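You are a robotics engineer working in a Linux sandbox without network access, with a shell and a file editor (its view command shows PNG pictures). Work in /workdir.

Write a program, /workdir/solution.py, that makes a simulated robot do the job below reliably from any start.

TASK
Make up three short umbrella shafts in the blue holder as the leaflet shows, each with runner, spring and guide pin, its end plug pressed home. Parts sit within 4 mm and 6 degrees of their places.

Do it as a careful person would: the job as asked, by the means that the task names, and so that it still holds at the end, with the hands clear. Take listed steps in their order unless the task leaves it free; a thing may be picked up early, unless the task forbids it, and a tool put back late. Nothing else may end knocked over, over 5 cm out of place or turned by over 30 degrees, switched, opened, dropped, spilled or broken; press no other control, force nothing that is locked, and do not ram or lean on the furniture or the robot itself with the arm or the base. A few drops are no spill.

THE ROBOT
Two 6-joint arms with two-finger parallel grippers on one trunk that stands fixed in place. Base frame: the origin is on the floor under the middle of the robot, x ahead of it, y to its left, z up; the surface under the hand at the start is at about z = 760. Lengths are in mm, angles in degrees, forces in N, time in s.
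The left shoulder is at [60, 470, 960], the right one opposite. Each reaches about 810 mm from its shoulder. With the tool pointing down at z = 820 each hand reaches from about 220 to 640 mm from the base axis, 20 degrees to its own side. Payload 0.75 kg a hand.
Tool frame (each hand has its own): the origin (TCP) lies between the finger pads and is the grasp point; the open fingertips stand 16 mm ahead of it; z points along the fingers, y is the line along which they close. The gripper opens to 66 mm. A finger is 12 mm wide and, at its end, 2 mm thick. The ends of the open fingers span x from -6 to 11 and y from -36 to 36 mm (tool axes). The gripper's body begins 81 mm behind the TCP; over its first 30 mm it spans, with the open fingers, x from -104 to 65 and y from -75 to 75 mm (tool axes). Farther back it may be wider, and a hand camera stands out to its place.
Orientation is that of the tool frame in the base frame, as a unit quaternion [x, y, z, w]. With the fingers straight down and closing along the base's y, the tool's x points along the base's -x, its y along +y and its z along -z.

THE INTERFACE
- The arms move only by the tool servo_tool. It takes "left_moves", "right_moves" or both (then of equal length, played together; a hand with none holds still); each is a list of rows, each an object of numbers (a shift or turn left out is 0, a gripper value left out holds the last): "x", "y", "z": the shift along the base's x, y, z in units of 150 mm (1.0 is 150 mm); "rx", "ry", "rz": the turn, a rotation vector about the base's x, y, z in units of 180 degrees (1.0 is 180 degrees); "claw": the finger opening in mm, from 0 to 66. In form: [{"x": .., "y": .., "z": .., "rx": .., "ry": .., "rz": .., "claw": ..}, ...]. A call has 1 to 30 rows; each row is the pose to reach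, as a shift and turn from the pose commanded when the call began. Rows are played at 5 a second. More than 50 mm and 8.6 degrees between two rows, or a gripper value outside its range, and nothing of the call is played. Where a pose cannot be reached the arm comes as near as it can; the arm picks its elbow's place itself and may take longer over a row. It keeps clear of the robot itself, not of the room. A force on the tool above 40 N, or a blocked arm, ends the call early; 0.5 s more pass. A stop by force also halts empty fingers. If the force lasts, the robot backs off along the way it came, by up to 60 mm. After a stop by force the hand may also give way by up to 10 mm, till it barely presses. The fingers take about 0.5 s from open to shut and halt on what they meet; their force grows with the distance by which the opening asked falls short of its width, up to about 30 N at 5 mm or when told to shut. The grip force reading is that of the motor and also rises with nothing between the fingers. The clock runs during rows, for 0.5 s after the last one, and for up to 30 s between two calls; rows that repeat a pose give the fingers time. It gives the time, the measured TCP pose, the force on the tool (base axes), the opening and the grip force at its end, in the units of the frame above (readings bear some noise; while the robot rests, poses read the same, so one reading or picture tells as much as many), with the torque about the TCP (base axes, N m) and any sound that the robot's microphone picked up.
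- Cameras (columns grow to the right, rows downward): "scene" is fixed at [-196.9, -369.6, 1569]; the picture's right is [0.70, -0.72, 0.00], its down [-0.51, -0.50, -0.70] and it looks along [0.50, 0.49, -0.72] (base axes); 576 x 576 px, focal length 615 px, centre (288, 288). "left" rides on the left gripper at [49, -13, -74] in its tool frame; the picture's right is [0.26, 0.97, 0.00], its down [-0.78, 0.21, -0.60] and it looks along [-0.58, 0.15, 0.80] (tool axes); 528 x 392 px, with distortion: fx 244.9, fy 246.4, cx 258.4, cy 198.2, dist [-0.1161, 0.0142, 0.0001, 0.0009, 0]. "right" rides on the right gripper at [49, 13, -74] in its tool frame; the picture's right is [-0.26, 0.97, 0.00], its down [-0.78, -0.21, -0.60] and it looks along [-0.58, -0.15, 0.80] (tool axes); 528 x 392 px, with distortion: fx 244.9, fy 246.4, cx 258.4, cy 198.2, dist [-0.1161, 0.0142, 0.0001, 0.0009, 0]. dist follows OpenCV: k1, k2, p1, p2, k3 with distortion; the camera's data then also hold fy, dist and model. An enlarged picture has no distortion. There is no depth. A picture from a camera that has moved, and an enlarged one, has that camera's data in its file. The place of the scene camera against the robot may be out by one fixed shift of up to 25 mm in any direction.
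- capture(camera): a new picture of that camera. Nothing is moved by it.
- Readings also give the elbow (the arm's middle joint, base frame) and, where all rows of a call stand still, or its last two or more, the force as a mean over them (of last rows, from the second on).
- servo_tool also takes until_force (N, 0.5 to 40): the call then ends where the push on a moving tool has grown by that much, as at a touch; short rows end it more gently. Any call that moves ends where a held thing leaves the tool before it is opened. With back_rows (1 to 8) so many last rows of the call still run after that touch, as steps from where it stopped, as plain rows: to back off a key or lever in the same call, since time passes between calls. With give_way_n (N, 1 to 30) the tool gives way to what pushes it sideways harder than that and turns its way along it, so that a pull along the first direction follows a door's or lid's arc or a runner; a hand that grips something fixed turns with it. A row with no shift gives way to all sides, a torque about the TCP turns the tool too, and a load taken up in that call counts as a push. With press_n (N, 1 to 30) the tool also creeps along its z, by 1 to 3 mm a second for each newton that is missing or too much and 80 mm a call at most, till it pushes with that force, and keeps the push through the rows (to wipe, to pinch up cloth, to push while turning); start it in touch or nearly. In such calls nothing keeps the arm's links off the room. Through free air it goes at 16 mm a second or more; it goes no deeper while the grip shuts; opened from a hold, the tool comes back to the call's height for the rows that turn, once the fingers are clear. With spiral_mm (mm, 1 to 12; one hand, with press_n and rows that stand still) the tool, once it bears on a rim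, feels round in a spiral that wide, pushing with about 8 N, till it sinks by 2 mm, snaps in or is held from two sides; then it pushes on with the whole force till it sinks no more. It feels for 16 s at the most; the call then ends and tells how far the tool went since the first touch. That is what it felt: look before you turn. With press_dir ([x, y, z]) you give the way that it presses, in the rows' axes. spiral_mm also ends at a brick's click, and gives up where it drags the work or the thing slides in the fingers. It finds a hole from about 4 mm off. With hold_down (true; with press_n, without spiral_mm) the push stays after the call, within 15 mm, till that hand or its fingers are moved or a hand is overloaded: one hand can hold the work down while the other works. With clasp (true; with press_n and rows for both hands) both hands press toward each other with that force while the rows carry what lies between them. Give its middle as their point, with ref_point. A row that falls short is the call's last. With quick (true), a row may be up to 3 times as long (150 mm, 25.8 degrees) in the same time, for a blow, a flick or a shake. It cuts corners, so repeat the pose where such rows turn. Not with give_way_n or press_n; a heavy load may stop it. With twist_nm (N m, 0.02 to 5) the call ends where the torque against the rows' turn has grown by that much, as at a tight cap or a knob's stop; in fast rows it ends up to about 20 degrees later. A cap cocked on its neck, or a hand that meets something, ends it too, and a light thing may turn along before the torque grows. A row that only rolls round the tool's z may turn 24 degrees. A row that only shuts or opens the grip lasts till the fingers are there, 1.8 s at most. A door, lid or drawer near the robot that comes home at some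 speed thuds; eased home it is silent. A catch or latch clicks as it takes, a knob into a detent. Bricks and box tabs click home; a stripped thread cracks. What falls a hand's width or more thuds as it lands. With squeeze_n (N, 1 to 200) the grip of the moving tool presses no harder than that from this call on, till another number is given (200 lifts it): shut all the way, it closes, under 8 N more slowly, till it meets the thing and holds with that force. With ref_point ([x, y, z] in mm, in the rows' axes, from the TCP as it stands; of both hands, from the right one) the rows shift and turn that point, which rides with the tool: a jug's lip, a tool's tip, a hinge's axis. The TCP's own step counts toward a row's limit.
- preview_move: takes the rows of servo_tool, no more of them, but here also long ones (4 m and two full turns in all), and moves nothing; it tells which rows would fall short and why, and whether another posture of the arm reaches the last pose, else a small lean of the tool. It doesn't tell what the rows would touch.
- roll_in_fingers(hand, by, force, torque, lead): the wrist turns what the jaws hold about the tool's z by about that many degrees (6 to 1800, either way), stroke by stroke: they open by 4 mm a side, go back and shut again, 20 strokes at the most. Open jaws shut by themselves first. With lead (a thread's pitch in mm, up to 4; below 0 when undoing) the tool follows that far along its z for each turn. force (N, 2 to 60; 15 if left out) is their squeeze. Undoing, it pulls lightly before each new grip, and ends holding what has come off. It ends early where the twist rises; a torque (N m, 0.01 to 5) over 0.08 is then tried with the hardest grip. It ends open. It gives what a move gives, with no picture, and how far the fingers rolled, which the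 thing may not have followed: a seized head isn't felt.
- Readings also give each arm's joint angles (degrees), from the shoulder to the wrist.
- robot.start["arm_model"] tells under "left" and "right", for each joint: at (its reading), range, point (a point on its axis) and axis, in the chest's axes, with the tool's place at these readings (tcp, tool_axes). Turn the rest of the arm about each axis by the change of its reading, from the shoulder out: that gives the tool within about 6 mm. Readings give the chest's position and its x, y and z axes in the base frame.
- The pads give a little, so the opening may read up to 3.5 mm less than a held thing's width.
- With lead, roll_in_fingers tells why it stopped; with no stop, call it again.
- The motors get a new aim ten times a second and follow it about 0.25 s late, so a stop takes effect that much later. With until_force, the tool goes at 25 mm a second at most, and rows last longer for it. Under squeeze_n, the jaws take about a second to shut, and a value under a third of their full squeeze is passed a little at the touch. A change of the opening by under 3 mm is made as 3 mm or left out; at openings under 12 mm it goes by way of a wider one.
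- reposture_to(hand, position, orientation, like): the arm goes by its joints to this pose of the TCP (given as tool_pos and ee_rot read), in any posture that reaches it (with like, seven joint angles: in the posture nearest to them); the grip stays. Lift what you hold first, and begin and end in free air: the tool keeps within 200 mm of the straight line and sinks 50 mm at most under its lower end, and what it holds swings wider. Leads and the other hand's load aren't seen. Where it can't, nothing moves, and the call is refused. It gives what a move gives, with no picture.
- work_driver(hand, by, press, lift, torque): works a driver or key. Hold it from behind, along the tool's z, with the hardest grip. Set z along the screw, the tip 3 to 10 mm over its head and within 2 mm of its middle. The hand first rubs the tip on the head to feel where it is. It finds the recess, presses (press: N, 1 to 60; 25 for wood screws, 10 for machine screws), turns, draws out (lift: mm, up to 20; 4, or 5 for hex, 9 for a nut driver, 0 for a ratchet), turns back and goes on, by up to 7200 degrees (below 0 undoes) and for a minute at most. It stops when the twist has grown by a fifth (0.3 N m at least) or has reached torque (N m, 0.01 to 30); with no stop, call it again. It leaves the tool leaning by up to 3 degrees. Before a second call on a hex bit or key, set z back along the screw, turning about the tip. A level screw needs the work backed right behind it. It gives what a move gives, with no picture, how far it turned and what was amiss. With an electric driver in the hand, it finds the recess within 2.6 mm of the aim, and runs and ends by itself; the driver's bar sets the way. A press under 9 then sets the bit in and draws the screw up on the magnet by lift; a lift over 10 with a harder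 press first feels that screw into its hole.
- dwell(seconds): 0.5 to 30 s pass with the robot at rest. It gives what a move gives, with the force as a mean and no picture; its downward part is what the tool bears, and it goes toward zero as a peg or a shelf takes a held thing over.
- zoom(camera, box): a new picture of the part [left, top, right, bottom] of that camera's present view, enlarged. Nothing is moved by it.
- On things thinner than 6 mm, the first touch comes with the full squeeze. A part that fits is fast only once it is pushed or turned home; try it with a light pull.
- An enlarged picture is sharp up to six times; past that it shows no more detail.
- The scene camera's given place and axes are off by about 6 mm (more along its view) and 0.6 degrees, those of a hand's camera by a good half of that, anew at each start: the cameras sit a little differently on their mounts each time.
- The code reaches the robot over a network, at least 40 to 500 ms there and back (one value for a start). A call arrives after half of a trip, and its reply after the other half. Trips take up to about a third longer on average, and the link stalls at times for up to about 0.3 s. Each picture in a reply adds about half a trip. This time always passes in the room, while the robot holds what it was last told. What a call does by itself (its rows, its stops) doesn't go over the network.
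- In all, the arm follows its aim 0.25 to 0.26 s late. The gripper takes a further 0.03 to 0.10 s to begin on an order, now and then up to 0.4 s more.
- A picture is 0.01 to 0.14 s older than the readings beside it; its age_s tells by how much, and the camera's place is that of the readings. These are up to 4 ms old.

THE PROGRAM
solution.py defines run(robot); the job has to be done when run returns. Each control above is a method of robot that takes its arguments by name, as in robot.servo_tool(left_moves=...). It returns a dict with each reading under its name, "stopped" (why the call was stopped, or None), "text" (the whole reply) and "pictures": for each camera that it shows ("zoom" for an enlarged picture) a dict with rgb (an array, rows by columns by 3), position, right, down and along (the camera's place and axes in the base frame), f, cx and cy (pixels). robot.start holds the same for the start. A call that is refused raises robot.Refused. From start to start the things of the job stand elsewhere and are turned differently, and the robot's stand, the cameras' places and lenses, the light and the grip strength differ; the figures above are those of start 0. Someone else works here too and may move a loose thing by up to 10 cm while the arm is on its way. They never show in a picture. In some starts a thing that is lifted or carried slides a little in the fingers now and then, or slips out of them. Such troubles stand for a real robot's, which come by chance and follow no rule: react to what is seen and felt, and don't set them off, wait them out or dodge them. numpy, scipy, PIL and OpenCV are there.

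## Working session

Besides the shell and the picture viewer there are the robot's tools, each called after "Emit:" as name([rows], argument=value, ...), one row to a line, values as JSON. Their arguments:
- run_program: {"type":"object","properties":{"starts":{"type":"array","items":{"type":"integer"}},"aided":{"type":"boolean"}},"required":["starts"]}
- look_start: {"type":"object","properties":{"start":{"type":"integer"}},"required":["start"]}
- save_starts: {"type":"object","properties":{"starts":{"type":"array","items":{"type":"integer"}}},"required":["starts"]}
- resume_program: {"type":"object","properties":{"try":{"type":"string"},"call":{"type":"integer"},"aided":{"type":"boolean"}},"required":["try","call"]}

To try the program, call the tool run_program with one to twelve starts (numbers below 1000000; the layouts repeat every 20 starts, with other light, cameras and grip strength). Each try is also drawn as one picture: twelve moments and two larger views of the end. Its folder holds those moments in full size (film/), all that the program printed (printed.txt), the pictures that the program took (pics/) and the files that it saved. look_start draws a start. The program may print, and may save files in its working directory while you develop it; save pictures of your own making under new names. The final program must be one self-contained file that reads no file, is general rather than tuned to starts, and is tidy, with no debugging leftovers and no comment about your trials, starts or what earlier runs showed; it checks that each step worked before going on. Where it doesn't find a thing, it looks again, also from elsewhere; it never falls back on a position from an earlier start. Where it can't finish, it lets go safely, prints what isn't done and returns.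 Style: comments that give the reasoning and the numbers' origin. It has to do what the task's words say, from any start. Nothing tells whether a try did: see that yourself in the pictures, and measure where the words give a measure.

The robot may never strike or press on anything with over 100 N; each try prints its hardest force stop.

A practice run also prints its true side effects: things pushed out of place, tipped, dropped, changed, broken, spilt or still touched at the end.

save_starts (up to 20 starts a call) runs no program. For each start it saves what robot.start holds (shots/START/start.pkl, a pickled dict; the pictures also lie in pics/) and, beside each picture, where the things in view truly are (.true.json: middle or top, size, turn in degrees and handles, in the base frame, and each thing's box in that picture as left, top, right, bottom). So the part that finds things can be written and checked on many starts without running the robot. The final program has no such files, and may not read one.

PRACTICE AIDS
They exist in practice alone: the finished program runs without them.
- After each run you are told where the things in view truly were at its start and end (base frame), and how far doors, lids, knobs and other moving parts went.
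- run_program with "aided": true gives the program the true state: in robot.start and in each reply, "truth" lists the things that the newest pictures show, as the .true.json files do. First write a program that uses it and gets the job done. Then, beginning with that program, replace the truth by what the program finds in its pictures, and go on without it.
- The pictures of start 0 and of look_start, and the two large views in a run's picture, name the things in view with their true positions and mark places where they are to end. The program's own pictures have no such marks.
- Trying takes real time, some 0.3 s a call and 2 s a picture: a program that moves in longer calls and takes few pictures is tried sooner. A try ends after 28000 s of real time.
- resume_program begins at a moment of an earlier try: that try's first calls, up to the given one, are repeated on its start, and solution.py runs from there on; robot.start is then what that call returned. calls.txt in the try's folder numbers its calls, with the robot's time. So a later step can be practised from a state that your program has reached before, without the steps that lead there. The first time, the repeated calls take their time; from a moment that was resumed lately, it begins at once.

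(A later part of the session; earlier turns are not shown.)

Emit:
run_program(starts=[20,21,23,24,25,28,30,31], aided=true)

```text
start 20: the program ran to its end; ended at 1930 s after 850 calls; force stops 1, the hardest at 40 N; side effects: none; picture: runs/019_start20/film.png
truly, at the start (base frame, mm): short shaft middle [266.0, 257.0, 780.0], turned -4.0 degrees; wide runner middle [348.0, 98.0, 776.0], turned 176.0 degrees; short spring middle [283.0, -237.0, 780.0], turned 5.0 degrees; white guide pin middle [411.0, -139.0, 790.0], turned -84.0 degrees; short shaft middle [303.0, 254.0, 780.0], turned -4.0 degrees; wide runner middle [349.0, 17.0, 776.0], turned 81.0 degrees; short spring middle [320.0, -233.0, 780.0], turned 5.0 degrees; white guide pin middle [416.0, -183.0, 790.0], turned -84.0 degrees; short shaft middle [340.0, 252.0, 780.0], turned -4.0 degrees; wide runner middle [334.0, -77.0, 776.0], turned -177.0 degrees; short spring middle [357.0, -230.0, 780.0], turned 5.0 degrees; white guide pin middle [420.0, -228.0, 790.0], turned -84.0 degrees; grey end plug middle [264.0, 119.0, 769.0], turned 133.0 degrees; grey end plug middle [308.0, 3.0, 769.0], turned -171.0 degrees; grey end plug middle [282.0, -138.0, 769.0], turned -179.0 degrees; wooden plug block middle [272.0, 30.0, 768.0], turned -90.0 degrees
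truly, at the end (base frame, mm): short shaft middle [412.0, 30.0, 843.0], turned 27.0 degrees; wide runner middle [412.0, 100.0, 832.0], turned 117.0 degrees; short spring middle [412.0, 31.0, 836.0], turned -18.0 degrees; white guide pin middle [412.0, 100.0, 881.0], turned -27.0 degrees; short shaft middle [412.0, -40.0, 843.0], turned 24.0 degrees; wide runner middle [412.0, 30.0, 832.0], turned 82.0 degrees; short spring middle [411.0, -40.0, 836.0], turned 39.0 degrees; white guide pin middle [412.0, -40.0, 881.0], turned 61.0 degrees; short shaft middle [412.0, 100.0, 843.0], turned 33.0 degrees; wide runner middle [411.0, -40.0, 832.0], turned 12.0 degrees; short spring middle [412.0, 100.0, 836.0], turned 11.0 degrees; white guide pin middle [412.0, 30.0, 881.0], turned 111.0 degrees; grey end plug middle [412.0, 30.0, 920.0], turned -145.0 degrees; grey end plug middle [412.0, 100.0, 920.0], turned 174.0 degrees; grey end plug middle [412.0, -40.0, 920.0], turned 156.0 degrees; wooden plug block middle [271.0, 30.0, 768.0], turned -90.0 degrees
Trying again: the fingers did not close on the end plug.
Trying again: the fingers did not close on the end plug.
SOUND 649 heard: snap
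Trying again: the fingers did not close on the end plug.
SOUND 743 heard: snap
SOUND 832 heard: snap

start 21: the program ran to its end; ended at 1430 s after 561 calls; force stops 0; side effects: ps spring0 is still touched; picture: runs/019_start21/film.png
truly, at the start (base frame, mm): short shaft middle [269.0, 266.0, 780.0], turned 0.0 degrees; wide runner middle [323.0, 149.0, 776.0], turned 30.0 degrees; short spring middle [279.0, -217.0, 780.0], turned -14.0 degrees; white guide pin middle [429.0, -126.0, 790.0], turned -90.0 degrees; short shaft middle [306.0, 266.0, 780.0], turned 0.0 degrees; wide runner middle [470.0, 56.0, 776.0], turned -54.0 degrees; short spring middle [315.0, -225.0, 780.0], turned -14.0 degrees; white guide pin middle [429.0, -171.0, 790.0], turned -90.0 degrees; short shaft middle [343.0, 265.0, 780.0], turned 0.0 degrees; wide runner middle [327.0, 9.0, 776.0], turned -76.0 degrees; short spring middle [351.0, -234.0, 780.0], turned -14.0 degrees; white guide pin middle [429.0, -216.0, 790.0], turned -90.0 degrees; grey end plug middle [351.0, 74.0, 769.0], turned -6.0 degrees; grey end plug middle [341.0, 34.0, 769.0], turned -16.0 degrees; grey end plug middle [366.0, -40.0, 771.0], turned 151.0 degrees; wooden spring rest middle [315.0, -225.0, 771.0], turned -104.0 degrees
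truly, at the end (base frame, mm): short shaft middle [412.0, -40.0, 843.0], turned 18.0 degrees; wide runner middle [412.0, -41.0, 832.0], turned -4.0 degrees; short spring middle [413.0, -39.0, 1000.0], turned -45.0 degrees; white guide pin middle [429.0, -126.0, 790.0], turned -90.0 degrees; short shaft middle [412.0, 99.0, 843.0], turned 30.0 degrees; wide runner middle [413.0, 100.0, 832.0], turned -22.0 degrees; short spring middle [314.0, -225.0, 780.0], turned -14.0 degrees; white guide pin middle [429.0, -171.0, 790.0], turned -90.0 degrees; short shaft middle [412.0, 30.0, 843.0], turned 27.0 degrees; wide runner middle [412.0, 30.0, 832.0], turned -74.0 degrees; short spring middle [350.0, -234.0, 780.0], turned -14.0 degrees; white guide pin middle [429.0, -216.0, 790.0], turned -90.0 degrees; grey end plug middle [323.0, 100.0, 769.0], turned 135.0 degrees; grey end plug middle [300.0, -100.0, 769.0], turned -13.0 degrees; grey end plug middle [366.0, -40.0, 771.0], turned 151.0 degrees; wooden guide block middle [430.0, -171.0, 772.0], turned -90.0 degrees
Trying again: a end plug is not where it was last seen.
Trying again: no room for the left hand's camera.
Trying again: no place to set the spring down.
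Trying again: no place to set the spring down.
Trying again: no place to set the spring down.
Trying again: no place to set the spring down.
Trying again: no place to set the spring down.
Trying again: no place to set the spring down.
END 561 Trouble('no place to set the spring down')

start 23: the program ran to its end; ended at 1830 s after 709 calls; force stops 0; side effects: ps plug0 is still touched; picture: runs/019_start23/film.png
truly, at the start (base frame, mm): short shaft middle [266.0, 180.0, 780.0], turned 3.0 degrees; wide runner middle [345.0, 45.0, 776.0], turned -98.0 degrees; short spring middle [286.0, -328.0, 780.0], turned 8.0 degrees; white guide pin middle [444.0, -262.0, 790.0], turned -95.0 degrees; short shaft middle [303.0, 183.0, 780.0], turned 3.0 degrees; wide runner middle [349.0, -69.0, 776.0], turned -100.0 degrees; short spring middle [322.0, -323.0, 780.0], turned 8.0 degrees; white guide pin middle [439.0, -306.0, 790.0], turned -95.0 degrees; short shaft middle [340.0, 185.0, 780.0], turned 3.0 degrees; wide runner middle [402.0, -211.0, 776.0], turned -90.0 degrees; short spring middle [359.0, -318.0, 780.0], turned 8.0 degrees; white guide pin middle [435.0, -351.0, 790.0], turned -95.0 degrees; grey end plug middle [258.0, 37.0, 769.0], turned 146.0 degrees; grey end plug middle [269.0, -67.0, 778.0], turned -80.0 degrees; grey end plug middle [334.0, -167.0, 769.0], turned 167.0 degrees; wooden plug block middle [269.0, -67.0, 768.0], turned -80.0 degrees
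truly, at the end (base frame, mm): short shaft middle [413.0, -138.0, 843.0], turned -23.0 degrees; wide runner middle [413.0, -139.0, 832.0], turned 22.0 degrees; white guide pin middle [412.0, 0.0, 881.0], turned 55.0 degrees; short shaft middle [412.0, 0.0, 843.0], turned 23.0 degrees; wide runner middle [412.0, -70.0, 832.0], turned -91.0 degrees; short spring middle [413.0, -137.0, 836.0], turned -65.0 degrees; white guide pin middle [412.0, -70.0, 881.0], turned 55.0 degrees; short shaft middle [412.0, -70.0, 843.0], turned 14.0 degrees; wide runner middle [411.0, -1.0, 832.0], turned 127.0 degrees; short spring middle [411.0, 0.0, 836.0], turned 22.0 degrees; grey end plug middle [414.0, -134.0, 920.0], turned -15.0 degrees; grey end plug middle [269.0, -67.0, 778.0], turned -80.0 degrees; grey end plug middle [342.0, -138.0, 769.0], turned 59.0 degrees; wooden plug block middle [269.0, -67.0, 768.0], turned -80.0 degrees; wooden guide block middle [439.0, -307.0, 772.0], turned -96.0 degrees; wooden spring rest middle [322.0, -323.0, 771.0], turned -82.0 degrees
Trying again: the fingers did not close on the end plug.
Trying again: a end plug is not where it was last seen.
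SOUND 694 heard: snap
END 708 Refused('row 1 steps farther than a row can; nothing moved')

start 24: the program ran to its end; ended at 1277 s after 589 calls; force stops 0; side effects: ps spring0 is still touched; picture: runs/019_start24/film.png
truly, at the start (base frame, mm): short shaft middle [322.0, 335.0, 780.0], turned -1.0 degrees; wide runner middle [317.0, 199.0, 776.0], turned 86.0 degrees; short spring middle [327.0, -117.0, 780.0], turned -5.0 degrees; white guide pin middle [459.0, -65.0, 790.0], turned -82.0 degrees; short shaft middle [359.0, 335.0, 780.0], turned -1.0 degrees; wide runner middle [393.0, 127.0, 776.0], turned -104.0 degrees; short spring middle [364.0, -120.0, 780.0], turned -5.0 degrees; white guide pin middle [465.0, -109.0, 790.0], turned -82.0 degrees; short shaft middle [396.0, 334.0, 780.0], turned -1.0 degrees; wide runner middle [406.0, 7.0, 776.0], turned 59.0 degrees; short spring middle [401.0, -123.0, 780.0], turned -5.0 degrees; white guide pin middle [472.0, -154.0, 790.0], turned -82.0 degrees; grey end plug middle [396.0, 217.0, 769.0], turned -46.0 degrees; grey end plug middle [337.0, 88.0, 778.0], turned -86.0 degrees; grey end plug middle [318.0, -22.0, 769.0], turned -131.0 degrees; leaflet middle [537.0, 430.0, 893.0], turned -93.0 degrees
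truly, at the end (base frame, mm): short shaft middle [462.0, 10.0, 843.0], turned 24.0 degrees; wide runner middle [463.0, 79.0, 832.0], turned -102.0 degrees; short spring middle [458.0, 11.0, 999.0], turned -26.0 degrees; white guide pin middle [459.0, -65.0, 790.0], turned -82.0 degrees; short shaft middle [462.0, 150.0, 843.0], turned 27.0 degrees; wide runner middle [463.0, 149.0, 832.0], turned -111.0 degrees; short spring middle [364.0, -120.0, 780.0], turned -5.0 degrees; white guide pin middle [465.0, -109.0, 790.0], turned -82.0 degrees; short shaft middle [462.0, 80.0, 843.0], turned 30.0 degrees; wide runner middle [462.0, 10.0, 832.0], turned 50.0 degrees; short spring middle [401.0, -123.0, 780.0], turned -5.0 degrees; white guide pin middle [472.0, -154.0, 790.0], turned -82.0 degrees; grey end plug middle [396.0, 218.0, 769.0], turned 139.0 degrees; grey end plug middle [337.0, 88.0, 778.0], turned -86.0 degrees; grey end plug middle [318.0, -22.0, 769.0], turned -131.0 degrees; wooden guide block middle [466.0, -109.0, 772.0], turned -82.0 degrees
Trying again: the fingers did not close on the end plug.
Trying again: no room for the right hand's camera.
Trying again: no place to set the shaft down.
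Trying again: no room for the left hand's camera.
Trying again: no place to set the spring down.
Trying again: no place to set the spring down.
Trying again: no place to set the spring down.
Trying again: no place to set the spring down.
Trying again: no place to set the spring down.
Trying again: no place to set the spring down.
END 589 Trouble('no place to set the spring down')

start 25: the program ran to its end; ended at 1732 s after 828 calls; force stops 0; side effects: ps plug0 is still touched; picture: runs/019_start25/film.png
truly, at the start (base frame, mm): short shaft middle [263.0, 260.0, 780.0], turned -2.0 degrees; wide runner middle [336.0, 83.0, 776.0], turned -52.0 degrees; short spring middle [280.0, -177.0, 780.0], turned 5.0 degrees; white guide pin middle [437.0, -111.0, 790.0], turned -90.0 degrees; short shaft middle [300.0, 259.0, 780.0], turned -2.0 degrees; wide runner middle [321.0, -5.0, 776.0], turned -107.0 degrees; short spring middle [316.0, -174.0, 780.0], turned 5.0 degrees; white guide pin middle [437.0, -156.0, 790.0], turned -90.0 degrees; short shaft middle [337.0, 257.0, 780.0], turned -2.0 degrees; wide runner middle [310.0, -57.0, 776.0], turned -30.0 degrees; short spring middle [353.0, -171.0, 780.0], turned 5.0 degrees; white guide pin middle [437.0, -201.0, 790.0], turned -90.0 degrees; grey end plug middle [258.0, 140.0, 778.0], turned -81.0 degrees; grey end plug middle [265.0, 95.0, 778.0], turned -81.0 degrees; grey end plug middle [240.0, -42.0, 769.0], turned 173.0 degrees; wooden plug block middle [265.0, 95.0, 768.0], turned -81.0 degrees
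truly, at the end (base frame, mm): short shaft middle [412.0, 100.0, 843.0], turned 22.0 degrees; wide runner middle [413.0, 100.0, 832.0], turned -21.0 degrees; white guide pin middle [412.0, 100.0, 881.0], turned -176.0 degrees; short shaft middle [412.0, 30.0, 843.0], turned 27.0 degrees; wide runner middle [412.0, -39.0, 832.0], turned 31.0 degrees; short spring middle [412.0, -40.0, 836.0], turned -30.0 degrees; white guide pin middle [412.0, -39.0, 881.0], turned 59.0 degrees; short shaft middle [412.0, -39.0, 843.0], turned 17.0 degrees; wide runner middle [412.0, 29.0, 832.0], turned -22.0 degrees; short spring middle [412.0, 100.0, 836.0], turned 66.0 degrees; white guide pin middle [413.0, 30.0, 881.0], turned 100.0 degrees; grey end plug middle [412.0, -39.0, 920.0], turned 64.0 degrees; grey end plug middle [265.0, 94.0, 778.0], turned -82.0 degrees; grey end plug middle [240.0, -42.0, 769.0], turned 173.0 degrees; wooden guide block middle [438.0, -155.0, 772.0], turned -91.0 degrees; wooden spring rest middle [315.0, -174.0, 771.0], turned -85.0 degrees
Trying again: the runner sticks.
SOUND 813 heard: snap
END 827 Refused('row 1 steps farther than a row can; nothing moved')

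start 28: the program ran to its end; ended at 1457 s after 597 calls; force stops 0; side effects: ps runner0 is still touched; picture: runs/019_start28/film.png
truly, at the start (base frame, mm): short shaft middle [269.0, 296.0, 780.0], turned -1.0 degrees; wide runner middle [342.0, 80.0, 776.0], turned -179.0 degrees; short spring middle [253.0, -203.0, 780.0], turned 2.0 degrees; white guide pin middle [426.0, -142.0, 790.0], turned -102.0 degrees; short shaft middle [306.0, 296.0, 780.0], turned -1.0 degrees; wide runner middle [336.0, 33.0, 776.0], turned -91.0 degrees; short spring middle [290.0, -202.0, 780.0], turned 2.0 degrees; white guide pin middle [417.0, -186.0, 790.0], turned -102.0 degrees; short shaft middle [343.0, 295.0, 780.0], turned -1.0 degrees; wide runner middle [333.0, -23.0, 776.0], turned 119.0 degrees; short spring middle [327.0, -201.0, 780.0], turned 2.0 degrees; white guide pin middle [408.0, -231.0, 790.0], turned -102.0 degrees; grey end plug middle [349.0, 185.0, 769.0], turned 15.0 degrees; grey end plug middle [261.0, 66.0, 778.0], turned -93.0 degrees; grey end plug middle [340.0, -81.0, 769.0], turned 178.0 degrees; leaflet middle [493.0, 370.0, 893.0], turned -90.0 degrees
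truly, at the end (base frame, mm): short shaft middle [412.0, 30.0, 843.0], turned 25.0 degrees; wide runner middle [416.0, 112.0, 954.0], turned -69.0 degrees; short spring middle [253.0, -203.0, 780.0], turned 2.0 degrees; white guide pin middle [426.0, -142.0, 790.0], turned -102.0 degrees; short shaft middle [411.0, -40.0, 843.0], turned 17.0 degrees; wide runner middle [412.0, 30.0, 832.0], turned -88.0 degrees; short spring middle [290.0, -202.0, 780.0], turned 2.0 degrees; white guide pin middle [417.0, -186.0, 790.0], turned -102.0 degrees; short shaft middle [375.0, 167.0, 788.0], turned 28.0 degrees; wide runner middle [412.0, -40.0, 832.0], turned -78.0 degrees; short spring middle [327.0, -201.0, 780.0], turned 2.0 degrees; white guide pin middle [408.0, -231.0, 790.0], turned -102.0 degrees; grey end plug middle [305.0, 194.0, 769.0], turned -19.0 degrees; grey end plug middle [261.0, 66.0, 778.0], turned -93.0 degrees; grey end plug middle [340.0, -81.0, 769.0], turned 178.0 degrees; wooden plug block middle [261.0, 66.0, 768.0], turned -93.0 degrees
Trying again: the runner sticks.
Trying again: no room for the right hand's camera.
Trying again: no room for the right hand's camera.
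Trying again: no room for the right hand's camera.
Trying again: no room for the right hand's camera.
Trying again: no room for the right hand's camera.
Trying again: no room for the right hand's camera.
END 597 NoWay("no room for the right hand's camera")

start 30: the program ran to its end; ended at 1488 s after 635 calls; force stops 0; side effects: ps guide2 is still touched; picture: runs/019_start30/film.png
truly, at the start (base frame, mm): short shaft middle [299.0, 264.0, 780.0], turned 4.0 degrees; wide runner middle [535.0, 145.0, 776.0], turned -138.0 degrees; short spring middle [307.0, -141.0, 780.0], turned 4.0 degrees; white guide pin middle [446.0, -89.0, 790.0], turned -91.0 degrees; short shaft middle [336.0, 267.0, 780.0], turned 4.0 degrees; wide runner middle [370.0, 114.0, 776.0], turned -121.0 degrees; short spring middle [343.0, -139.0, 780.0], turned 4.0 degrees; white guide pin middle [445.0, -134.0, 790.0], turned -91.0 degrees; short shaft middle [373.0, 269.0, 780.0], turned 4.0 degrees; wide runner middle [378.0, 28.0, 776.0], turned 74.0 degrees; short spring middle [380.0, -136.0, 780.0], turned 4.0 degrees; white guide pin middle [445.0, -179.0, 790.0], turned -91.0 degrees; grey end plug middle [452.0, 32.0, 777.0], turned -153.0 degrees; grey end plug middle [305.0, 78.0, 778.0], turned -90.0 degrees; grey end plug middle [344.0, -43.0, 769.0], turned 161.0 degrees; wooden spring rest middle [343.0, -139.0, 771.0], turned -86.0 degrees
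truly, at the end (base frame, mm): short shaft middle [462.0, 80.0, 843.0], turned 28.0 degrees; wide runner middle [462.0, 10.0, 832.0], turned -173.0 degrees; white guide pin middle [462.0, 10.0, 881.0], turned -73.0 degrees; short shaft middle [462.0, 9.0, 843.0], turned 19.0 degrees; wide runner middle [462.0, 80.0, 832.0], turned 177.0 degrees; short spring middle [462.0, 80.0, 836.0], turned 10.0 degrees; white guide pin middle [462.0, 80.0, 881.0], turned 12.0 degrees; short shaft middle [462.0, 150.0, 843.0], turned 34.0 degrees; wide runner middle [462.0, 149.0, 832.0], turned 68.0 degrees; short spring middle [463.0, 150.0, 836.0], turned 38.0 degrees; white guide pin middle [445.0, -179.0, 825.0], turned -91.0 degrees; grey end plug middle [348.0, 157.0, 769.0], turned 115.0 degrees; grey end plug middle [305.0, 78.0, 778.0], turned -90.0 degrees; grey end plug middle [344.0, -43.0, 769.0], turned 161.0 degrees; wooden guide block middle [446.0, -134.0, 772.0], turned -91.0 degrees; wooden spring rest middle [343.0, -139.0, 771.0], turned -86.0 degrees
SOUND 487 heard: thud
Trying again: the guide pin cannot be fitted as it is held.
Trying again: no place to set the guide pin down.
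Trying again: no place to set the guide pin down.
Trying again: no place to set the guide pin down.
Trying again: no place to set the guide pin down.
Trying again: no place to set the guide pin down.
Trying again: no place to set the guide pin down.
END 635 Trouble('no place to set the guide pin down')

start 31: the program ran to its end; ended at 1674 s after 674 calls; force stops 0; side effects: ps runner2 is still touched; picture: runs/019_start31/film.png
truly, at the start (base frame, mm): short shaft middle [332.0, 341.0, 780.0], turned 5.0 degrees; wide runner middle [501.0, 171.0, 776.0], turned -24.0 degrees; short spring middle [311.0, -108.0, 780.0], turned 1.0 degrees; white guide pin middle [449.0, -93.0, 790.0], turned -84.0 degrees; short shaft middle [369.0, 345.0, 780.0], turned 5.0 degrees; wide runner middle [341.0, 57.0, 776.0], turned -121.0 degrees; short spring middle [348.0, -107.0, 780.0], turned 1.0 degrees; white guide pin middle [454.0, -138.0, 790.0], turned -84.0 degrees; short shaft middle [405.0, 348.0, 780.0], turned 5.0 degrees; wide runner middle [458.0, -37.0, 776.0], turned 90.0 degrees; short spring middle [385.0, -106.0, 780.0], turned 1.0 degrees; white guide pin middle [458.0, -183.0, 790.0], turned -84.0 degrees; grey end plug middle [339.0, 156.0, 769.0], turned -103.0 degrees; grey end plug middle [400.0, 180.0, 778.0], turned -88.0 degrees; grey end plug middle [337.0, 7.0, 769.0], turned 107.0 degrees; wooden spring rest middle [348.0, -107.0, 771.0], turned -89.0 degrees
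truly, at the end (base frame, mm): short shaft middle [428.0, 213.0, 770.0], turned -2.0 degrees; wide runner middle [462.0, 80.0, 832.0], turned 115.0 degrees; short spring middle [311.0, -108.0, 780.0], turned 1.0 degrees; white guide pin middle [449.0, -93.0, 790.0], turned -84.0 degrees; short shaft middle [462.0, 10.0, 843.0], turned 27.0 degrees; wide runner middle [463.0, 11.0, 832.0], turned -155.0 degrees; short spring middle [348.0, -107.0, 780.0], turned 1.0 degrees; white guide pin middle [454.0, -138.0, 790.0], turned -84.0 degrees; short shaft middle [462.0, 80.0, 843.0], turned 31.0 degrees; wide runner middle [472.0, 158.0, 954.0], turned 172.0 degrees; short spring middle [385.0, -106.0, 780.0], turned 1.0 degrees; white guide pin middle [458.0, -183.0, 790.0], turned -84.0 degrees; grey end plug middle [339.0, 158.0, 769.0], turned 89.0 degrees; grey end plug middle [397.0, 180.0, 778.0], turned -68.0 degrees; grey end plug middle [379.0, 7.0, 769.0], turned -80.0 degrees; wooden plug block middle [398.0, 180.0, 768.0], turned -89.0 degrees
Trying again: the fingers did not close on the end plug.
Trying again: the runner sticks.
Trying again: no room for the right hand's camera.
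Trying again: no room for the right hand's camera.
Trying again: no room for the right hand's camera.
Trying again: no room for the right hand's camera.
Trying again: no room for the right hand's camera.
Trying again: no room for the right hand's camera.
END 674 NoWay("no room for the right hand's camera")
```

```bash
cd /workdir/runs && grep -n "" 019_start20/say.txt | sed -n '/present end plug 0/,$p' | cut -d: -f2- | cut -c1-150 | head -130
```

```text
595 1312s present end plug 0 [-131.5,-167.2,10.0] [0.3,-0.9,0.0] 0.8 right
610 1345s    v179 73/80 61/85 moved [-0.7,0.2,0.1] [0.4,-1.1] mouth [-0.6,-0.4,0.1] off [0.3,0.4] 17.8
613 1348s    v181 74/75 31/91 moved [-0.2,-0.5,-1.0] [0.0,0.2] mouth [-0.1,0.1,0.0] off [-0.4,0.6] 4.8
624 1359s    settled True [0.1,-0.0] 4.3
625 1360s    poked [0.0,0.1] -2.8
627 1361s    v183 65/93 74/99 moved [0.7,-0.3,0.6] [-0.9,0.7] mouth [0.9,0.2,0.2] off [-0.2,-0.3] -2.4
633 1368s    settled True [-0.3,-0.1] 3.9
634 1369s    poked [-0.2,-0.1] -3.1
636 1371s    v185 62/94 75/99 moved [0.1,0.1,0.4] [-0.2,0.2] mouth [-0.2,-0.4,-0.1] off [0.1,0.3] -2.6
637 1373s    push 5 True [-0.1,-0.6] -7.2 [1.7,2.6,0.2] 16.5
639 1375s    v187 68/97 82/100 moved [-0.0,0.1,0.2] [-0.1,-0.5] mouth [0.6,-0.1,-0.0] off [-0.8,-0.3] -6.9
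640 1378s    push 10 True [0.5,-0.3] -6.9 [-1.7,-3.3,5.6] 16.5
642 1379s    v189 59/97 84/100 moved [0.0,0.1,-0.3] [0.1,0.2] mouth [0.3,-0.0,-0.0] off [0.3,-0.2] -7.2
643 1382s    push 15 True [0.8,-0.3] -7.2 [-1.4,-4.0,9.3] 16.5
645 1384s    v191 73/97 79/100 moved [-0.3,0.1,-0.2] [0.2,0.1] mouth [0.6,-0.1,0.0] off [-0.1,-0.1] -7.4
646 1387s    push 20 True [0.9,-0.5] -7.7 [1.9,4.7,14.1] 16.5
648 1388s    v193 49/48 79/100 moved [0.2,0.1,0.3] [0.4,-0.1] mouth [0.8,0.1,-0.0] off [0.2,-0.3] -7.3
649 1391s    push 25 True [-0.2,-0.7] -8.1 [-0.1,1.0,15.0] 16.5
651 1392s    v195 69/96 82/100 moved [0.3,0.1,-0.2] [-0.1,0.0] mouth [-0.2,-0.6,0.0] off [0.4,0.1] -8.3
652 1395s    push 30 True [1.3,0.2] -8.6 [3.1,6.0,18.5] 16.5
654 1397s    v197 52/96 83/100 moved [-0.5,-0.4,0.1] [-0.3,0.7] mouth [1.1,0.1,-0.0] off [-0.2,-0.3] -8.4
655 1401s    push 35 True [1.2,-1.1] -9.0 [4.3,7.6,21.7] 16.5
657 1402s    v199 67/97 83/100 moved [-0.1,0.3,0.5] [0.2,1.1] mouth [1.7,-0.4,-0.1] off [-0.4,-0.3] -8.5
660 1406s    v201 62/93 89/100 moved [-0.1,-0.3,0.1] [0.1,0.0] mouth [-0.5,-0.8,0.0] off [-0.3,0.1] -8.2
671 1431s present end plug 1 [-147.3,89.4,9.4] [0.9,-0.4,-0.0] 4.3 left
671 1441s   shift 1.1
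679 1456s TROUBLE the fingers did not close on the end plug
683 1470s present end plug 1 [-146.7,89.2,9.3] [0.9,-0.4,-0.0] 4.3 left
683 1481s   shift 1.1
699 1517s present end plug 1 [-123.7,-121.3,9.3] [0.1,1.0,-0.0] 1.3 right
713 1548s    v214 67/86 79/93 moved [-0.5,0.5,-0.1] [0.6,-1.0] mouth [0.2,0.2,-0.1] off [-0.7,-0.3] 18.6
716 1551s    v216 66/80 78/97 moved [0.1,-0.1,-0.1] [-1.0,0.1] mouth [0.1,0.1,-0.1] off [0.1,-0.7] 7.0
730 1565s    settled False [-0.1,0.5] 1.6
731 1567s    poked [-0.3,1.1] -5.3
733 1568s    v218 45/90 80/97 moved [0.2,-0.3,-0.3] [0.7,0.1] mouth [-0.2,-0.0,0.1] off [0.2,0.9] -5.6
734 1571s    push 5 True [0.9,0.4] -7.1 [4.3,12.8,4.0] 16.3
736 1573s    v220 50/82 75/97 moved [-0.4,-0.3,-0.2] [0.5,-0.6] mouth [0.4,-0.3,0.1] off [0.1,0.2] -7.3
737 1576s    push 10 True [1.1,0.8] -7.3 [2.5,9.1,8.6] 16.3
739 1577s    v222 56/72 72/100 moved [-0.3,0.6,-0.1] [-0.5,0.5] mouth [0.5,0.4,0.1] off [0.4,0.9] -7.5
740 1580s    push 15 True [0.3,1.0] -7.6 [3.7,10.5,9.4] 16.3
742 1582s    v224 55/70 78/100 moved [0.2,-0.0,0.3] [-0.0,-0.3] mouth [0.3,-0.2,-0.0] off [0.2,1.1] -7.3
743 1585s    push 20 True [0.0,0.6] -8.2 [0.3,0.0,12.4] 16.3
745 1586s    v226 8/91 76/100 moved [0.3,-0.1,-0.0] [0.1,0.9] mouth [0.1,-0.6,0.0] off [0.3,1.2] -8.2
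746 1589s    push 25 True [-0.6,1.4] -8.4 [1.0,5.4,16.4] 16.3
748 1590s    v228 44/90 75/100 moved [0.2,-0.3,-0.1] [-0.2,-0.4] mouth [-0.1,0.9,-0.0] off [-0.2,0.2] -8.5
749 1593s    push 30 True [0.2,-0.1] -8.5 [-2.4,-7.4,17.1] 16.3
751 1594s    v230 6/90 71/100 moved [0.1,0.5,0.1] [0.2,0.4] mouth [-0.5,-1.2,0.0] off [0.8,1.5] -8.3
752 1597s    push 35 True [1.1,2.0] -8.4 [3.9,7.6,23.2] 16.3
754 1598s    v232 55/90 74/100 moved [-0.3,-0.0,0.1] [-0.7,0.4] mouth [0.0,0.8,-0.0] off [0.8,1.3] -8.4
757 1601s    v234 61/86 78/100 moved [0.0,-0.4,0.1] [0.4,0.3] mouth [0.0,0.1,0.0] off [0.5,0.9] -7.8
767 1620s present end plug 2 [-105.5,-25.1,8.9] [0.1,1.0,-0.0] 4.2 left
767 1631s   shift 1.9
785 1665s present end plug 2 [-132.1,-136.7,9.8] [0.3,0.9,-0.0] 0.6 left
800 1696s    v244 84/79 80/90 moved [1.5,-0.5,0.3] [-0.6,-1.5] mouth [0.0,-0.6,-0.0] off [1.1,-1.3] 19.4
803 1698s    v246 73/78 52/88 moved [-0.2,0.1,-0.1] [0.3,0.1] mouth [0.3,-0.1,0.0] off [-1.6,0.9] 5.8
817 1712s    settled False [0.2,0.2] 4.1
818 1713s    poked [0.0,0.2] -4.1
820 1714s    v248 91/79 39/99 moved [-0.1,0.6,-0.4] [0.3,0.1] mouth [0.1,0.3,0.0] off [0.1,0.5] -4.5
822 1716s    v250 94/85 47/99 moved [-0.1,0.2,0.1] [0.4,0.2] mouth [0.1,-0.0,-0.0] off [0.3,0.7] -4.4
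823 1719s    push 5 True [0.8,2.0] -7.3 [-0.2,-2.3,1.3] 16.2
825 1721s    v252 100/93 33/98 moved [0.4,-0.5,0.1] [-0.6,-0.5] mouth [-0.2,1.0,0.0] off [-0.1,0.8] -7.2
826 1723s    push 10 True [0.7,1.2] -7.4 [-1.7,0.5,5.8] 16.2
828 1725s    v254 100/91 59/99 moved [0.1,0.1,0.1] [-0.2,-0.1] mouth [-0.0,1.1,-0.0] off [-0.0,0.6] -7.3
829 1727s    push 15 True [0.1,-0.3] -7.4 [-0.2,-0.1,11.2] 16.2
831 1729s    v256 100/98 61/98 moved [-0.1,0.1,-0.1] [0.2,-0.1] mouth [0.6,-0.3,0.0] off [0.1,0.6] -7.5
832 1731s    push 20 True [0.6,-0.3] -8.6 [2.0,-3.4,12.6] 16.2
834 1732s    v258 100/99 61/99 moved [0.1,-0.1,0.0] [-0.1,0.1] mouth [0.9,-0.0,-0.0] off [0.1,0.3] -8.6
835 1735s    push 25 True [0.3,-0.3] -8.8 [0.2,0.8,16.2] 16.2
837 1736s    v260 100/99 57/99 moved [0.1,0.2,0.1] [-0.1,0.1] mouth [0.8,0.2,-0.0] off [-0.0,0.3] -8.7
838 1739s    push 30 True [0.5,0.9] -8.7 [-1.0,2.5,18.5] 16.2
840 1740s    v262 100/99 59/99 moved [0.1,0.0,-0.0] [-0.2,-0.0] mouth [-0.0,0.7,-0.0] off [0.0,0.4] -8.7
841 1743s    push 35 True [0.8,-0.6] -8.8 [0.0,0.0,22.7] 16.2
843 1744s    v264 100/99 56/99 moved [-0.1,-0.1,0.0] [0.2,0.1] mouth [1.1,-0.1,-0.0] off [0.0,0.3] -8.8
846 1747s    v266 100/98 57/99 moved [0.1,0.1,-0.1] [0.0,0.1] mouth [0.1,-0.1,-0.0] off [0.0,0.3] -8.3
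```

```bash
cd /workdir/runs && for s in 23 25; do echo == $s; tail -48 019_start$s/say.txt | grep -v '^    ~\|^    \^\|^  File' | cut -c1-150; done
```

```text
== 23
635 1469s    settled True [0.1,0.0] 2.2
636 1471s    poked [-0.1,-0.8] -6.3
638 1473s    v188 60/68 94/91 moved [-0.1,0.2,0.2] [0.1,0.2] mouth [0.0,0.2,-0.1] off [-0.2,-0.8] -6.0
639 1475s    led [1.6,-0.7] -17.0 [2.4,6.1,3.1]
640 1479s    led [3.9,1.2] -17.0 [1.3,7.1,9.4]
642 1484s    led [-0.2,-0.6] -28.6 [-1.6,-0.5,-0.8]
643 1488s    led [0.0,-1.0] -37.7 [-1.5,-4.4,-2.0]
658 1523s present end plug 0 [-137.0,127.9,9.9] [0.4,0.9,-0.0] 0.9 left
673 1556s    v196 58/67 69/63 moved [-1.4,0.8,0.1] [0.3,-0.9] mouth [-0.1,1.3,0.2] off [-0.8,0.9] 18.5
676 1560s    v198 57/69 62/74 moved [0.5,-0.2,0.8] [-0.2,-0.0] mouth [0.2,-0.0,-0.0] off [1.4,0.5] 5.7
684 1570s    settled True [-0.0,0.4] 2.9
685 1571s    poked [-1.3,-0.6] -4.9
687 1573s    v200 39/59 66/86 moved [0.1,0.3,-0.3] [-0.2,-0.1] mouth [-0.3,0.4,0.0] off [-1.3,-0.9] -5.2
688 1577s    push 5 True [0.6,0.2] -6.8 [-1.3,3.3,1.9] 16.4
690 1579s    v202 43/63 65/90 moved [0.1,-0.2,0.1] [-0.8,-1.5] mouth [-0.2,0.9,0.0] off [-0.2,-0.4] -6.8
691 1582s    push 10 True [-0.2,-0.4] -7.1 [2.9,-5.0,6.9] 16.4
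693 1583s    v204 38/37 92/87 moved [0.2,0.4,-0.3] [1.1,1.3] mouth [0.2,0.8,-0.0] off [-0.6,-0.7] -7.3
694 1586s    push 15 True [-0.6,-1.1] -8.5 [2.5,-4.0,9.7] 16.4
696 1588s    v206 48/36 47/87 moved [0.0,0.3,0.0] [-0.0,-0.9] mouth [0.3,0.5,-0.0] off [-0.9,-0.9] -8.4
697 1591s    push 20 True [1.2,-1.4] -8.3 [2.2,-4.9,13.9] 16.4
699 1593s    v208 48/38 61/88 moved [-0.0,-0.0,-0.0] [0.1,0.2] mouth [1.2,1.1,-0.0] off [-0.3,-0.9] -8.3
700 1597s    push 25 True [0.9,-0.8] -8.4 [3.3,-7.8,17.0] 16.4
702 1599s    v210 49/62 91/87 moved [0.0,-0.4,0.1] [-0.5,-0.2] mouth [0.7,0.8,-0.0] off [-0.5,-0.7] -8.4
703 1603s    push 30 True [1.1,-0.2] -9.2 [-2.5,4.1,20.3] 16.4
705 1605s    v212 42/67 95/81 moved [-0.1,-0.3,0.7] [-0.4,0.9] mouth [0.2,1.4,-0.1] off [-0.4,-0.9] -8.6
706 1609s    push 35 True [-1.0,-1.1] -9.6 [2.3,-4.2,24.6] 16.4
708 1611s    v214 53/36 61/87 moved [0.3,1.2,1.0] [0.1,-1.3] mouth [-0.0,0.6,-0.0] off [-0.5,-0.9] -8.6
708 1611s Traceback (most recent call last):
    job.persist(job.fit, shape, k)
    return step(*arguments)
    fitting.push() if shape is PLUG else fitting.lead()
    arm.follow([arm.q], touching=True)
    reply = self.robot.servo_tool(**{self.side + "_moves": rows}, **options)
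           ~~~~~~~~~~~~^^
Refused: row 1 steps farther than a row can; nothing moved

== 25
761 1451s    poked [-0.1,-1.1] -3.6
763 1452s    v193 83/72 90/97 moved [-0.4,0.0,0.2] [-0.2,-0.1] mouth [-0.1,-0.2,-0.0] off [-0.4,-0.9] -3.4
764 1454s    led [0.7,-0.3] -17.0 [-2.4,-4.8,-1.0]
765 1458s    led [5.0,2.1] -17.5 [4.2,10.3,6.7]
767 1462s    led [3.8,1.3] -17.3 [3.1,6.1,3.6]
769 1467s    led [-0.3,-0.5] -29.4 [2.1,4.2,0.4]
770 1471s    led [0.3,-0.5] -37.0 [-0.2,-0.6,0.4]
782 1496s present end plug 0 [-154.5,109.3,19.0] [-0.0,-0.0,1.0] 0.0 left
799 1532s    v200 66/86 69/85 moved [-1.2,-0.1,0.3] [-0.2,-0.8] mouth [-0.2,-0.5,-0.1] off [-0.9,-2.5] 17.3
802 1535s    v202 72/86 69/92 moved [0.5,0.2,-0.5] [-0.2,-0.2] mouth [-0.2,0.1,-0.0] off [0.1,-0.8] 2.1
803 1536s    settled True [0.3,-0.1] 2.6
804 1538s    poked [-0.8,-0.4] -5.2
806 1539s    v204 75/89 54/95 moved [-0.2,-0.3,-0.1] [-0.1,0.6] mouth [-0.4,0.1,0.1] off [-0.4,-0.4] -5.4
807 1542s    push 5 True [-0.2,-0.1] -7.1 [3.8,-11.1,4.8] 16.3
809 1544s    v206 79/99 68/100 moved [0.0,-0.1,0.2] [-0.0,0.1] mouth [0.4,-0.0,-0.0] off [-0.4,-0.4] -6.9
810 1547s    push 10 True [-0.8,-0.4] -7.1 [-0.4,-0.7,9.1] 16.3
812 1548s    v208 81/99 66/99 moved [-0.0,-0.1,0.0] [-0.0,0.1] mouth [-0.3,0.3,0.0] off [-0.4,-0.4] -7.0
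813 1551s    push 15 True [0.3,0.3] -7.8 [2.0,-5.9,9.6] 16.3
815 1553s    v210 81/99 73/98 moved [-0.3,-0.1,-0.1] [0.1,0.3] mouth [0.4,0.2,-0.0] off [0.0,-0.4] -7.9
816 1555s    push 20 True [-0.5,-0.4] -7.9 [1.4,-4.4,13.5] 16.3
818 1557s    v212 84/99 70/97 moved [0.2,0.2,-0.0] [0.1,-0.1] mouth [0.1,0.6,-0.0] off [-0.1,-0.7] -8.0
819 1559s    push 25 True [-0.0,-0.2] -8.1 [2.3,-5.1,16.7] 16.3
821 1561s    v214 76/99 72/96 moved [-0.1,-0.1,0.1] [0.2,0.3] mouth [0.2,-0.1,-0.0] off [-0.1,-0.4] -8.0
822 1564s    push 30 True [-0.2,-0.2] -8.5 [-0.8,0.8,20.3] 16.3
824 1565s    v216 83/99 79/95 moved [-0.0,-0.1,0.4] [-0.2,0.3] mouth [0.1,0.1,-0.0] off [-0.1,-0.4] -8.1
825 1568s    push 35 True [-0.0,-0.8] -8.1 [-0.3,0.1,23.0] 16.3
827 1569s    v218 88/99 74/99 moved [0.0,0.0,0.1] [-0.0,-0.1] mouth [-0.3,-0.2,0.0] off [-0.0,-0.4] -8.0
827 1570s Traceback (most recent call last):
    job.persist(job.fit, shape, k)
    return step(*arguments)
    fitting.push() if shape is PLUG else fitting.lead()
    arm.follow([arm.q], touching=True)
    reply = self.robot.servo_tool(**{self.side + "_moves": rows}, **options)
           ~~~~~~~~~~~~^^
Refused: row 1 steps farther than a row can; nothing moved
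```

```bash
cd /workdir/runs && for s in 28 31 25; do echo == $s; grep -B26 -A2 "runner sticks" 019_start$s/say.txt | cut -c1-130; done
```

```text
== 28
287 685s    led [-0.1,0.3] -35.5 [-2.1,-7.1,-0.8]
288 688s    led [-0.7,-0.1] -50.9 [2.2,6.4,0.1]
289 690s    led [-0.0,0.3] -67.2 [2.4,5.2,0.2]
290 693s    led [-1.2,-1.0] -83.8 [2.4,5.7,-0.9]
291 695s    led [-0.2,-0.2] -99.7 [0.4,-0.7,-1.9]
303 722s present runner 2 [-70.7,50.1,16.4] [0.0,-0.0,1.0] 0.2 left
315 745s    v95 82/81 63/69 moved [0.2,0.6,-0.6] [0.5,-1.9] mouth [1.0,0.1,-0.1] off [0.5,0.0] 20.4
318 749s    v97 96/80 69/59 moved [0.0,0.3,0.2] [0.9,-0.7] mouth [-0.0,0.0,-0.2] off [-1.2,1.1] 5.7
332 767s    settled False [0.2,-0.4] 3.8
333 768s    poked [0.3,0.0] -5.8
335 770s    v99 99/95 56/69 moved [-0.4,-0.1,-0.3] [0.1,0.9] mouth [0.3,-0.2,-0.0] off [-0.3,0.2] -6.1
336 772s    led [-0.2,0.3] -21.0 [1.6,0.6,-1.9]
337 775s    led [3.4,-3.8] -23.9 [0.6,-2.5,6.9]
339 781s    led [2.0,-2.2] -28.8 [1.0,0.2,2.9]
341 785s    led [4.3,-3.0] -29.1 [1.2,-3.3,6.5]
343 791s    led [5.1,-2.6] -29.8 [1.1,-0.6,5.5]
345 796s    led [5.1,-3.2] -29.7 [1.4,-1.3,8.6]
347 802s    led [3.1,-2.7] -30.2 [-1.1,2.3,8.5]
349 807s    led [0.3,0.0] -42.4 [-0.7,0.4,0.1]
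350 810s    led [1.0,-1.6] -50.2 [-0.7,2.6,3.1]
351 813s    led [2.9,-2.3] -55.2 [0.0,-0.3,6.0]
353 818s    led [2.5,-1.6] -64.0 [1.3,-2.2,2.8]
354 821s    led [0.0,-0.3] -78.2 [1.9,-4.8,-1.7]
355 823s    led [0.1,-0.2] -91.9 [-0.1,-1.1,0.8]
356 826s    led [1.8,-1.6] -92.4 [-3.5,5.4,8.0]
358 830s    led [1.7,-1.2] -92.6 [-1.3,2.9,7.4]
360 842s TROUBLE the runner sticks
372 878s present runner 2 [-80.3,42.6,16.1] [0.0,0.0,1.0] 0.2 left
384 904s    v104 0/6 65/64 moved [0.0,0.7,-1.0] [-0.8,-2.9] mouth [-2.0,1.1,0.1] off [2.0,-0.1] 16.4
== 31
352 906s    settled True [0.1,0.0] 3.7
353 907s    poked [-0.1,0.2] -5.7
355 909s    v102 100/99 65/54 moved [-0.8,-0.2,0.5] [-1.2,-1.9] mouth [0.0,0.2,-0.0] off [-1.1,0.0] -5.2
356 911s    led [-0.2,0.0] -19.6 [-2.8,4.1,-1.0]
357 913s    led [-0.7,0.0] -35.5 [0.8,0.0,-1.2]
358 915s    led [0.3,-0.1] -51.0 [1.2,-2.9,-1.8]
359 917s    led [-1.0,-1.0] -66.3 [-0.7,1.1,-2.2]
360 919s    led [-0.6,-1.2] -80.0 [0.6,-2.3,-0.9]
361 921s    led [0.1,-0.3] -94.8 [-0.6,1.5,-1.2]
362 923s    led [-0.5,-0.3] -101.6 [1.9,-1.4,1.1]
375 951s present runner 2 [-3.9,-117.6,16.2] [0.0,-0.0,1.0] 0.9 left
388 983s    v110 86/64 71/65 moved [1.1,-0.5,0.7] [-1.0,-1.5] mouth [0.8,0.2,-0.1] off [1.4,-0.4] 18.1
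391 986s    v112 69/77 59/52 moved [0.1,0.4,0.2] [1.7,-0.5] mouth [-0.3,0.1,-0.2] off [0.4,1.7] 5.4
401 998s    settled True [-0.2,0.1] 3.4
402 999s    poked [-0.1,1.1] -6.9
404 1002s    v114 100/86 55/56 moved [-0.1,0.1,-0.4] [-0.3,0.5] mouth [0.6,0.5,-0.0] off [-0.9,1.0] -7.3
405 1004s    led [-0.3,-0.0] -22.5 [0.0,1.5,-1.3]
406 1006s    led [3.4,-4.1] -24.2 [1.0,-1.5,8.1]
408 1010s    led [3.2,-3.2] -24.1 [1.0,-1.4,7.8]
410 1014s    led [2.1,-3.3] -24.4 [0.9,0.6,6.0]
412 1019s    led [2.9,-3.0] -24.7 [0.4,-0.3,7.6]
414 1023s    led [2.6,-3.9] -24.6 [2.4,-2.0,7.3]
416 1027s    led [1.3,-4.5] -24.0 [0.3,-1.8,5.8]
418 1031s    led [2.0,-4.0] -24.4 [-0.5,0.1,7.3]
420 1036s    led [1.2,-4.7] -24.5 [-1.3,0.8,6.8]
422 1042s    led [1.5,-4.6] -24.6 [0.9,-2.1,6.2]
423 1048s TROUBLE the runner sticks
437 1090s present runner 2 [-132.9,141.1,16.7] [0.0,-0.0,1.0] 0.3 left
449 1117s    v119 0/0 65/69 moved [1.4,0.4,0.2] [0.9,-1.0] mouth [-1.1,-0.4,0.0] off [2.5,-2.1] 18.3
== 25
353 699s    poked [-0.4,-0.1] -4.4
355 701s    v96 14/48 56/72 moved [-0.1,-0.1,-0.1] [-0.1,1.0] mouth [0.1,-1.0,-0.0] off [-0.3,0.8] -4.4
357 702s    v98 50/67 58/77 moved [0.6,-0.0,-0.1] [1.7,-0.5] mouth [-0.6,0.4,0.0] off [0.6,-0.2] -4.6
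358 705s    led [-0.0,-0.5] -16.3 [-1.6,-4.2,-0.4]
359 707s    led [-1.2,0.7] -31.2 [-1.7,-2.7,-0.6]
360 710s    led [-0.6,-0.1] -46.4 [0.3,0.0,-0.7]
361 712s    led [-0.8,-0.3] -59.9 [-3.6,-7.6,-1.3]
362 715s    led [0.1,0.6] -75.7 [-3.3,-7.9,-0.9]
363 718s    led [-0.4,-0.1] -91.0 [-3.8,-5.8,-0.8]
364 720s    led [-0.6,0.2] -101.0 [2.3,4.7,0.6]
377 745s present runner 2 [-76.0,52.2,16.6] [0.0,-0.0,1.0] 0.2 left
389 767s    v106 94/77 70/66 moved [0.6,-0.2,0.0] [-0.4,-2.0] mouth [0.6,-0.4,0.1] off [-0.4,1.3] 17.5
392 770s    v108 94/77 70/61 moved [0.2,-0.3,0.3] [0.0,-0.6] mouth [-0.1,0.0,-0.0] off [0.3,0.7] 5.5
397 777s    settled True [-0.0,0.2] 3.5
398 778s    poked [-0.1,0.4] -4.4
400 780s    v110 100/100 62/52 moved [-0.6,0.6,0.2] [1.2,0.4] mouth [0.2,0.1,-0.0] off [-0.7,0.9] -4.2
401 782s    led [1.5,0.1] -20.4 [2.8,-6.1,-0.1]
402 785s    led [2.8,-2.8] -23.2 [0.2,0.0,9.1]
404 789s    led [3.2,-3.3] -24.0 [-2.0,3.0,6.4]
406 794s    led [3.4,-3.4] -23.6 [1.0,-3.1,8.4]
408 800s    led [2.5,-2.2] -23.9 [-0.5,2.2,9.2]
410 804s    led [2.2,-2.9] -23.7 [0.3,-1.8,8.1]
412 809s    led [3.4,-3.6] -23.8 [2.9,-5.1,7.8]
414 814s    led [1.8,-2.9] -24.1 [-0.3,0.6,7.1]
416 818s    led [2.9,-4.2] -24.2 [0.1,-2.2,7.8]
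418 823s    led [3.2,-4.2] -22.6 [-0.9,1.1,9.1]
419 828s TROUBLE the runner sticks
431 860s present runner 2 [-93.9,88.9,16.5] [0.0,-0.0,1.0] 0.2 left
441 879s    v115 89/74 68/73 moved [0.6,-0.1,0.1] [-0.7,-1.6] mouth [0.1,0.1,0.1] off [1.2,-0.3] 19.9
```

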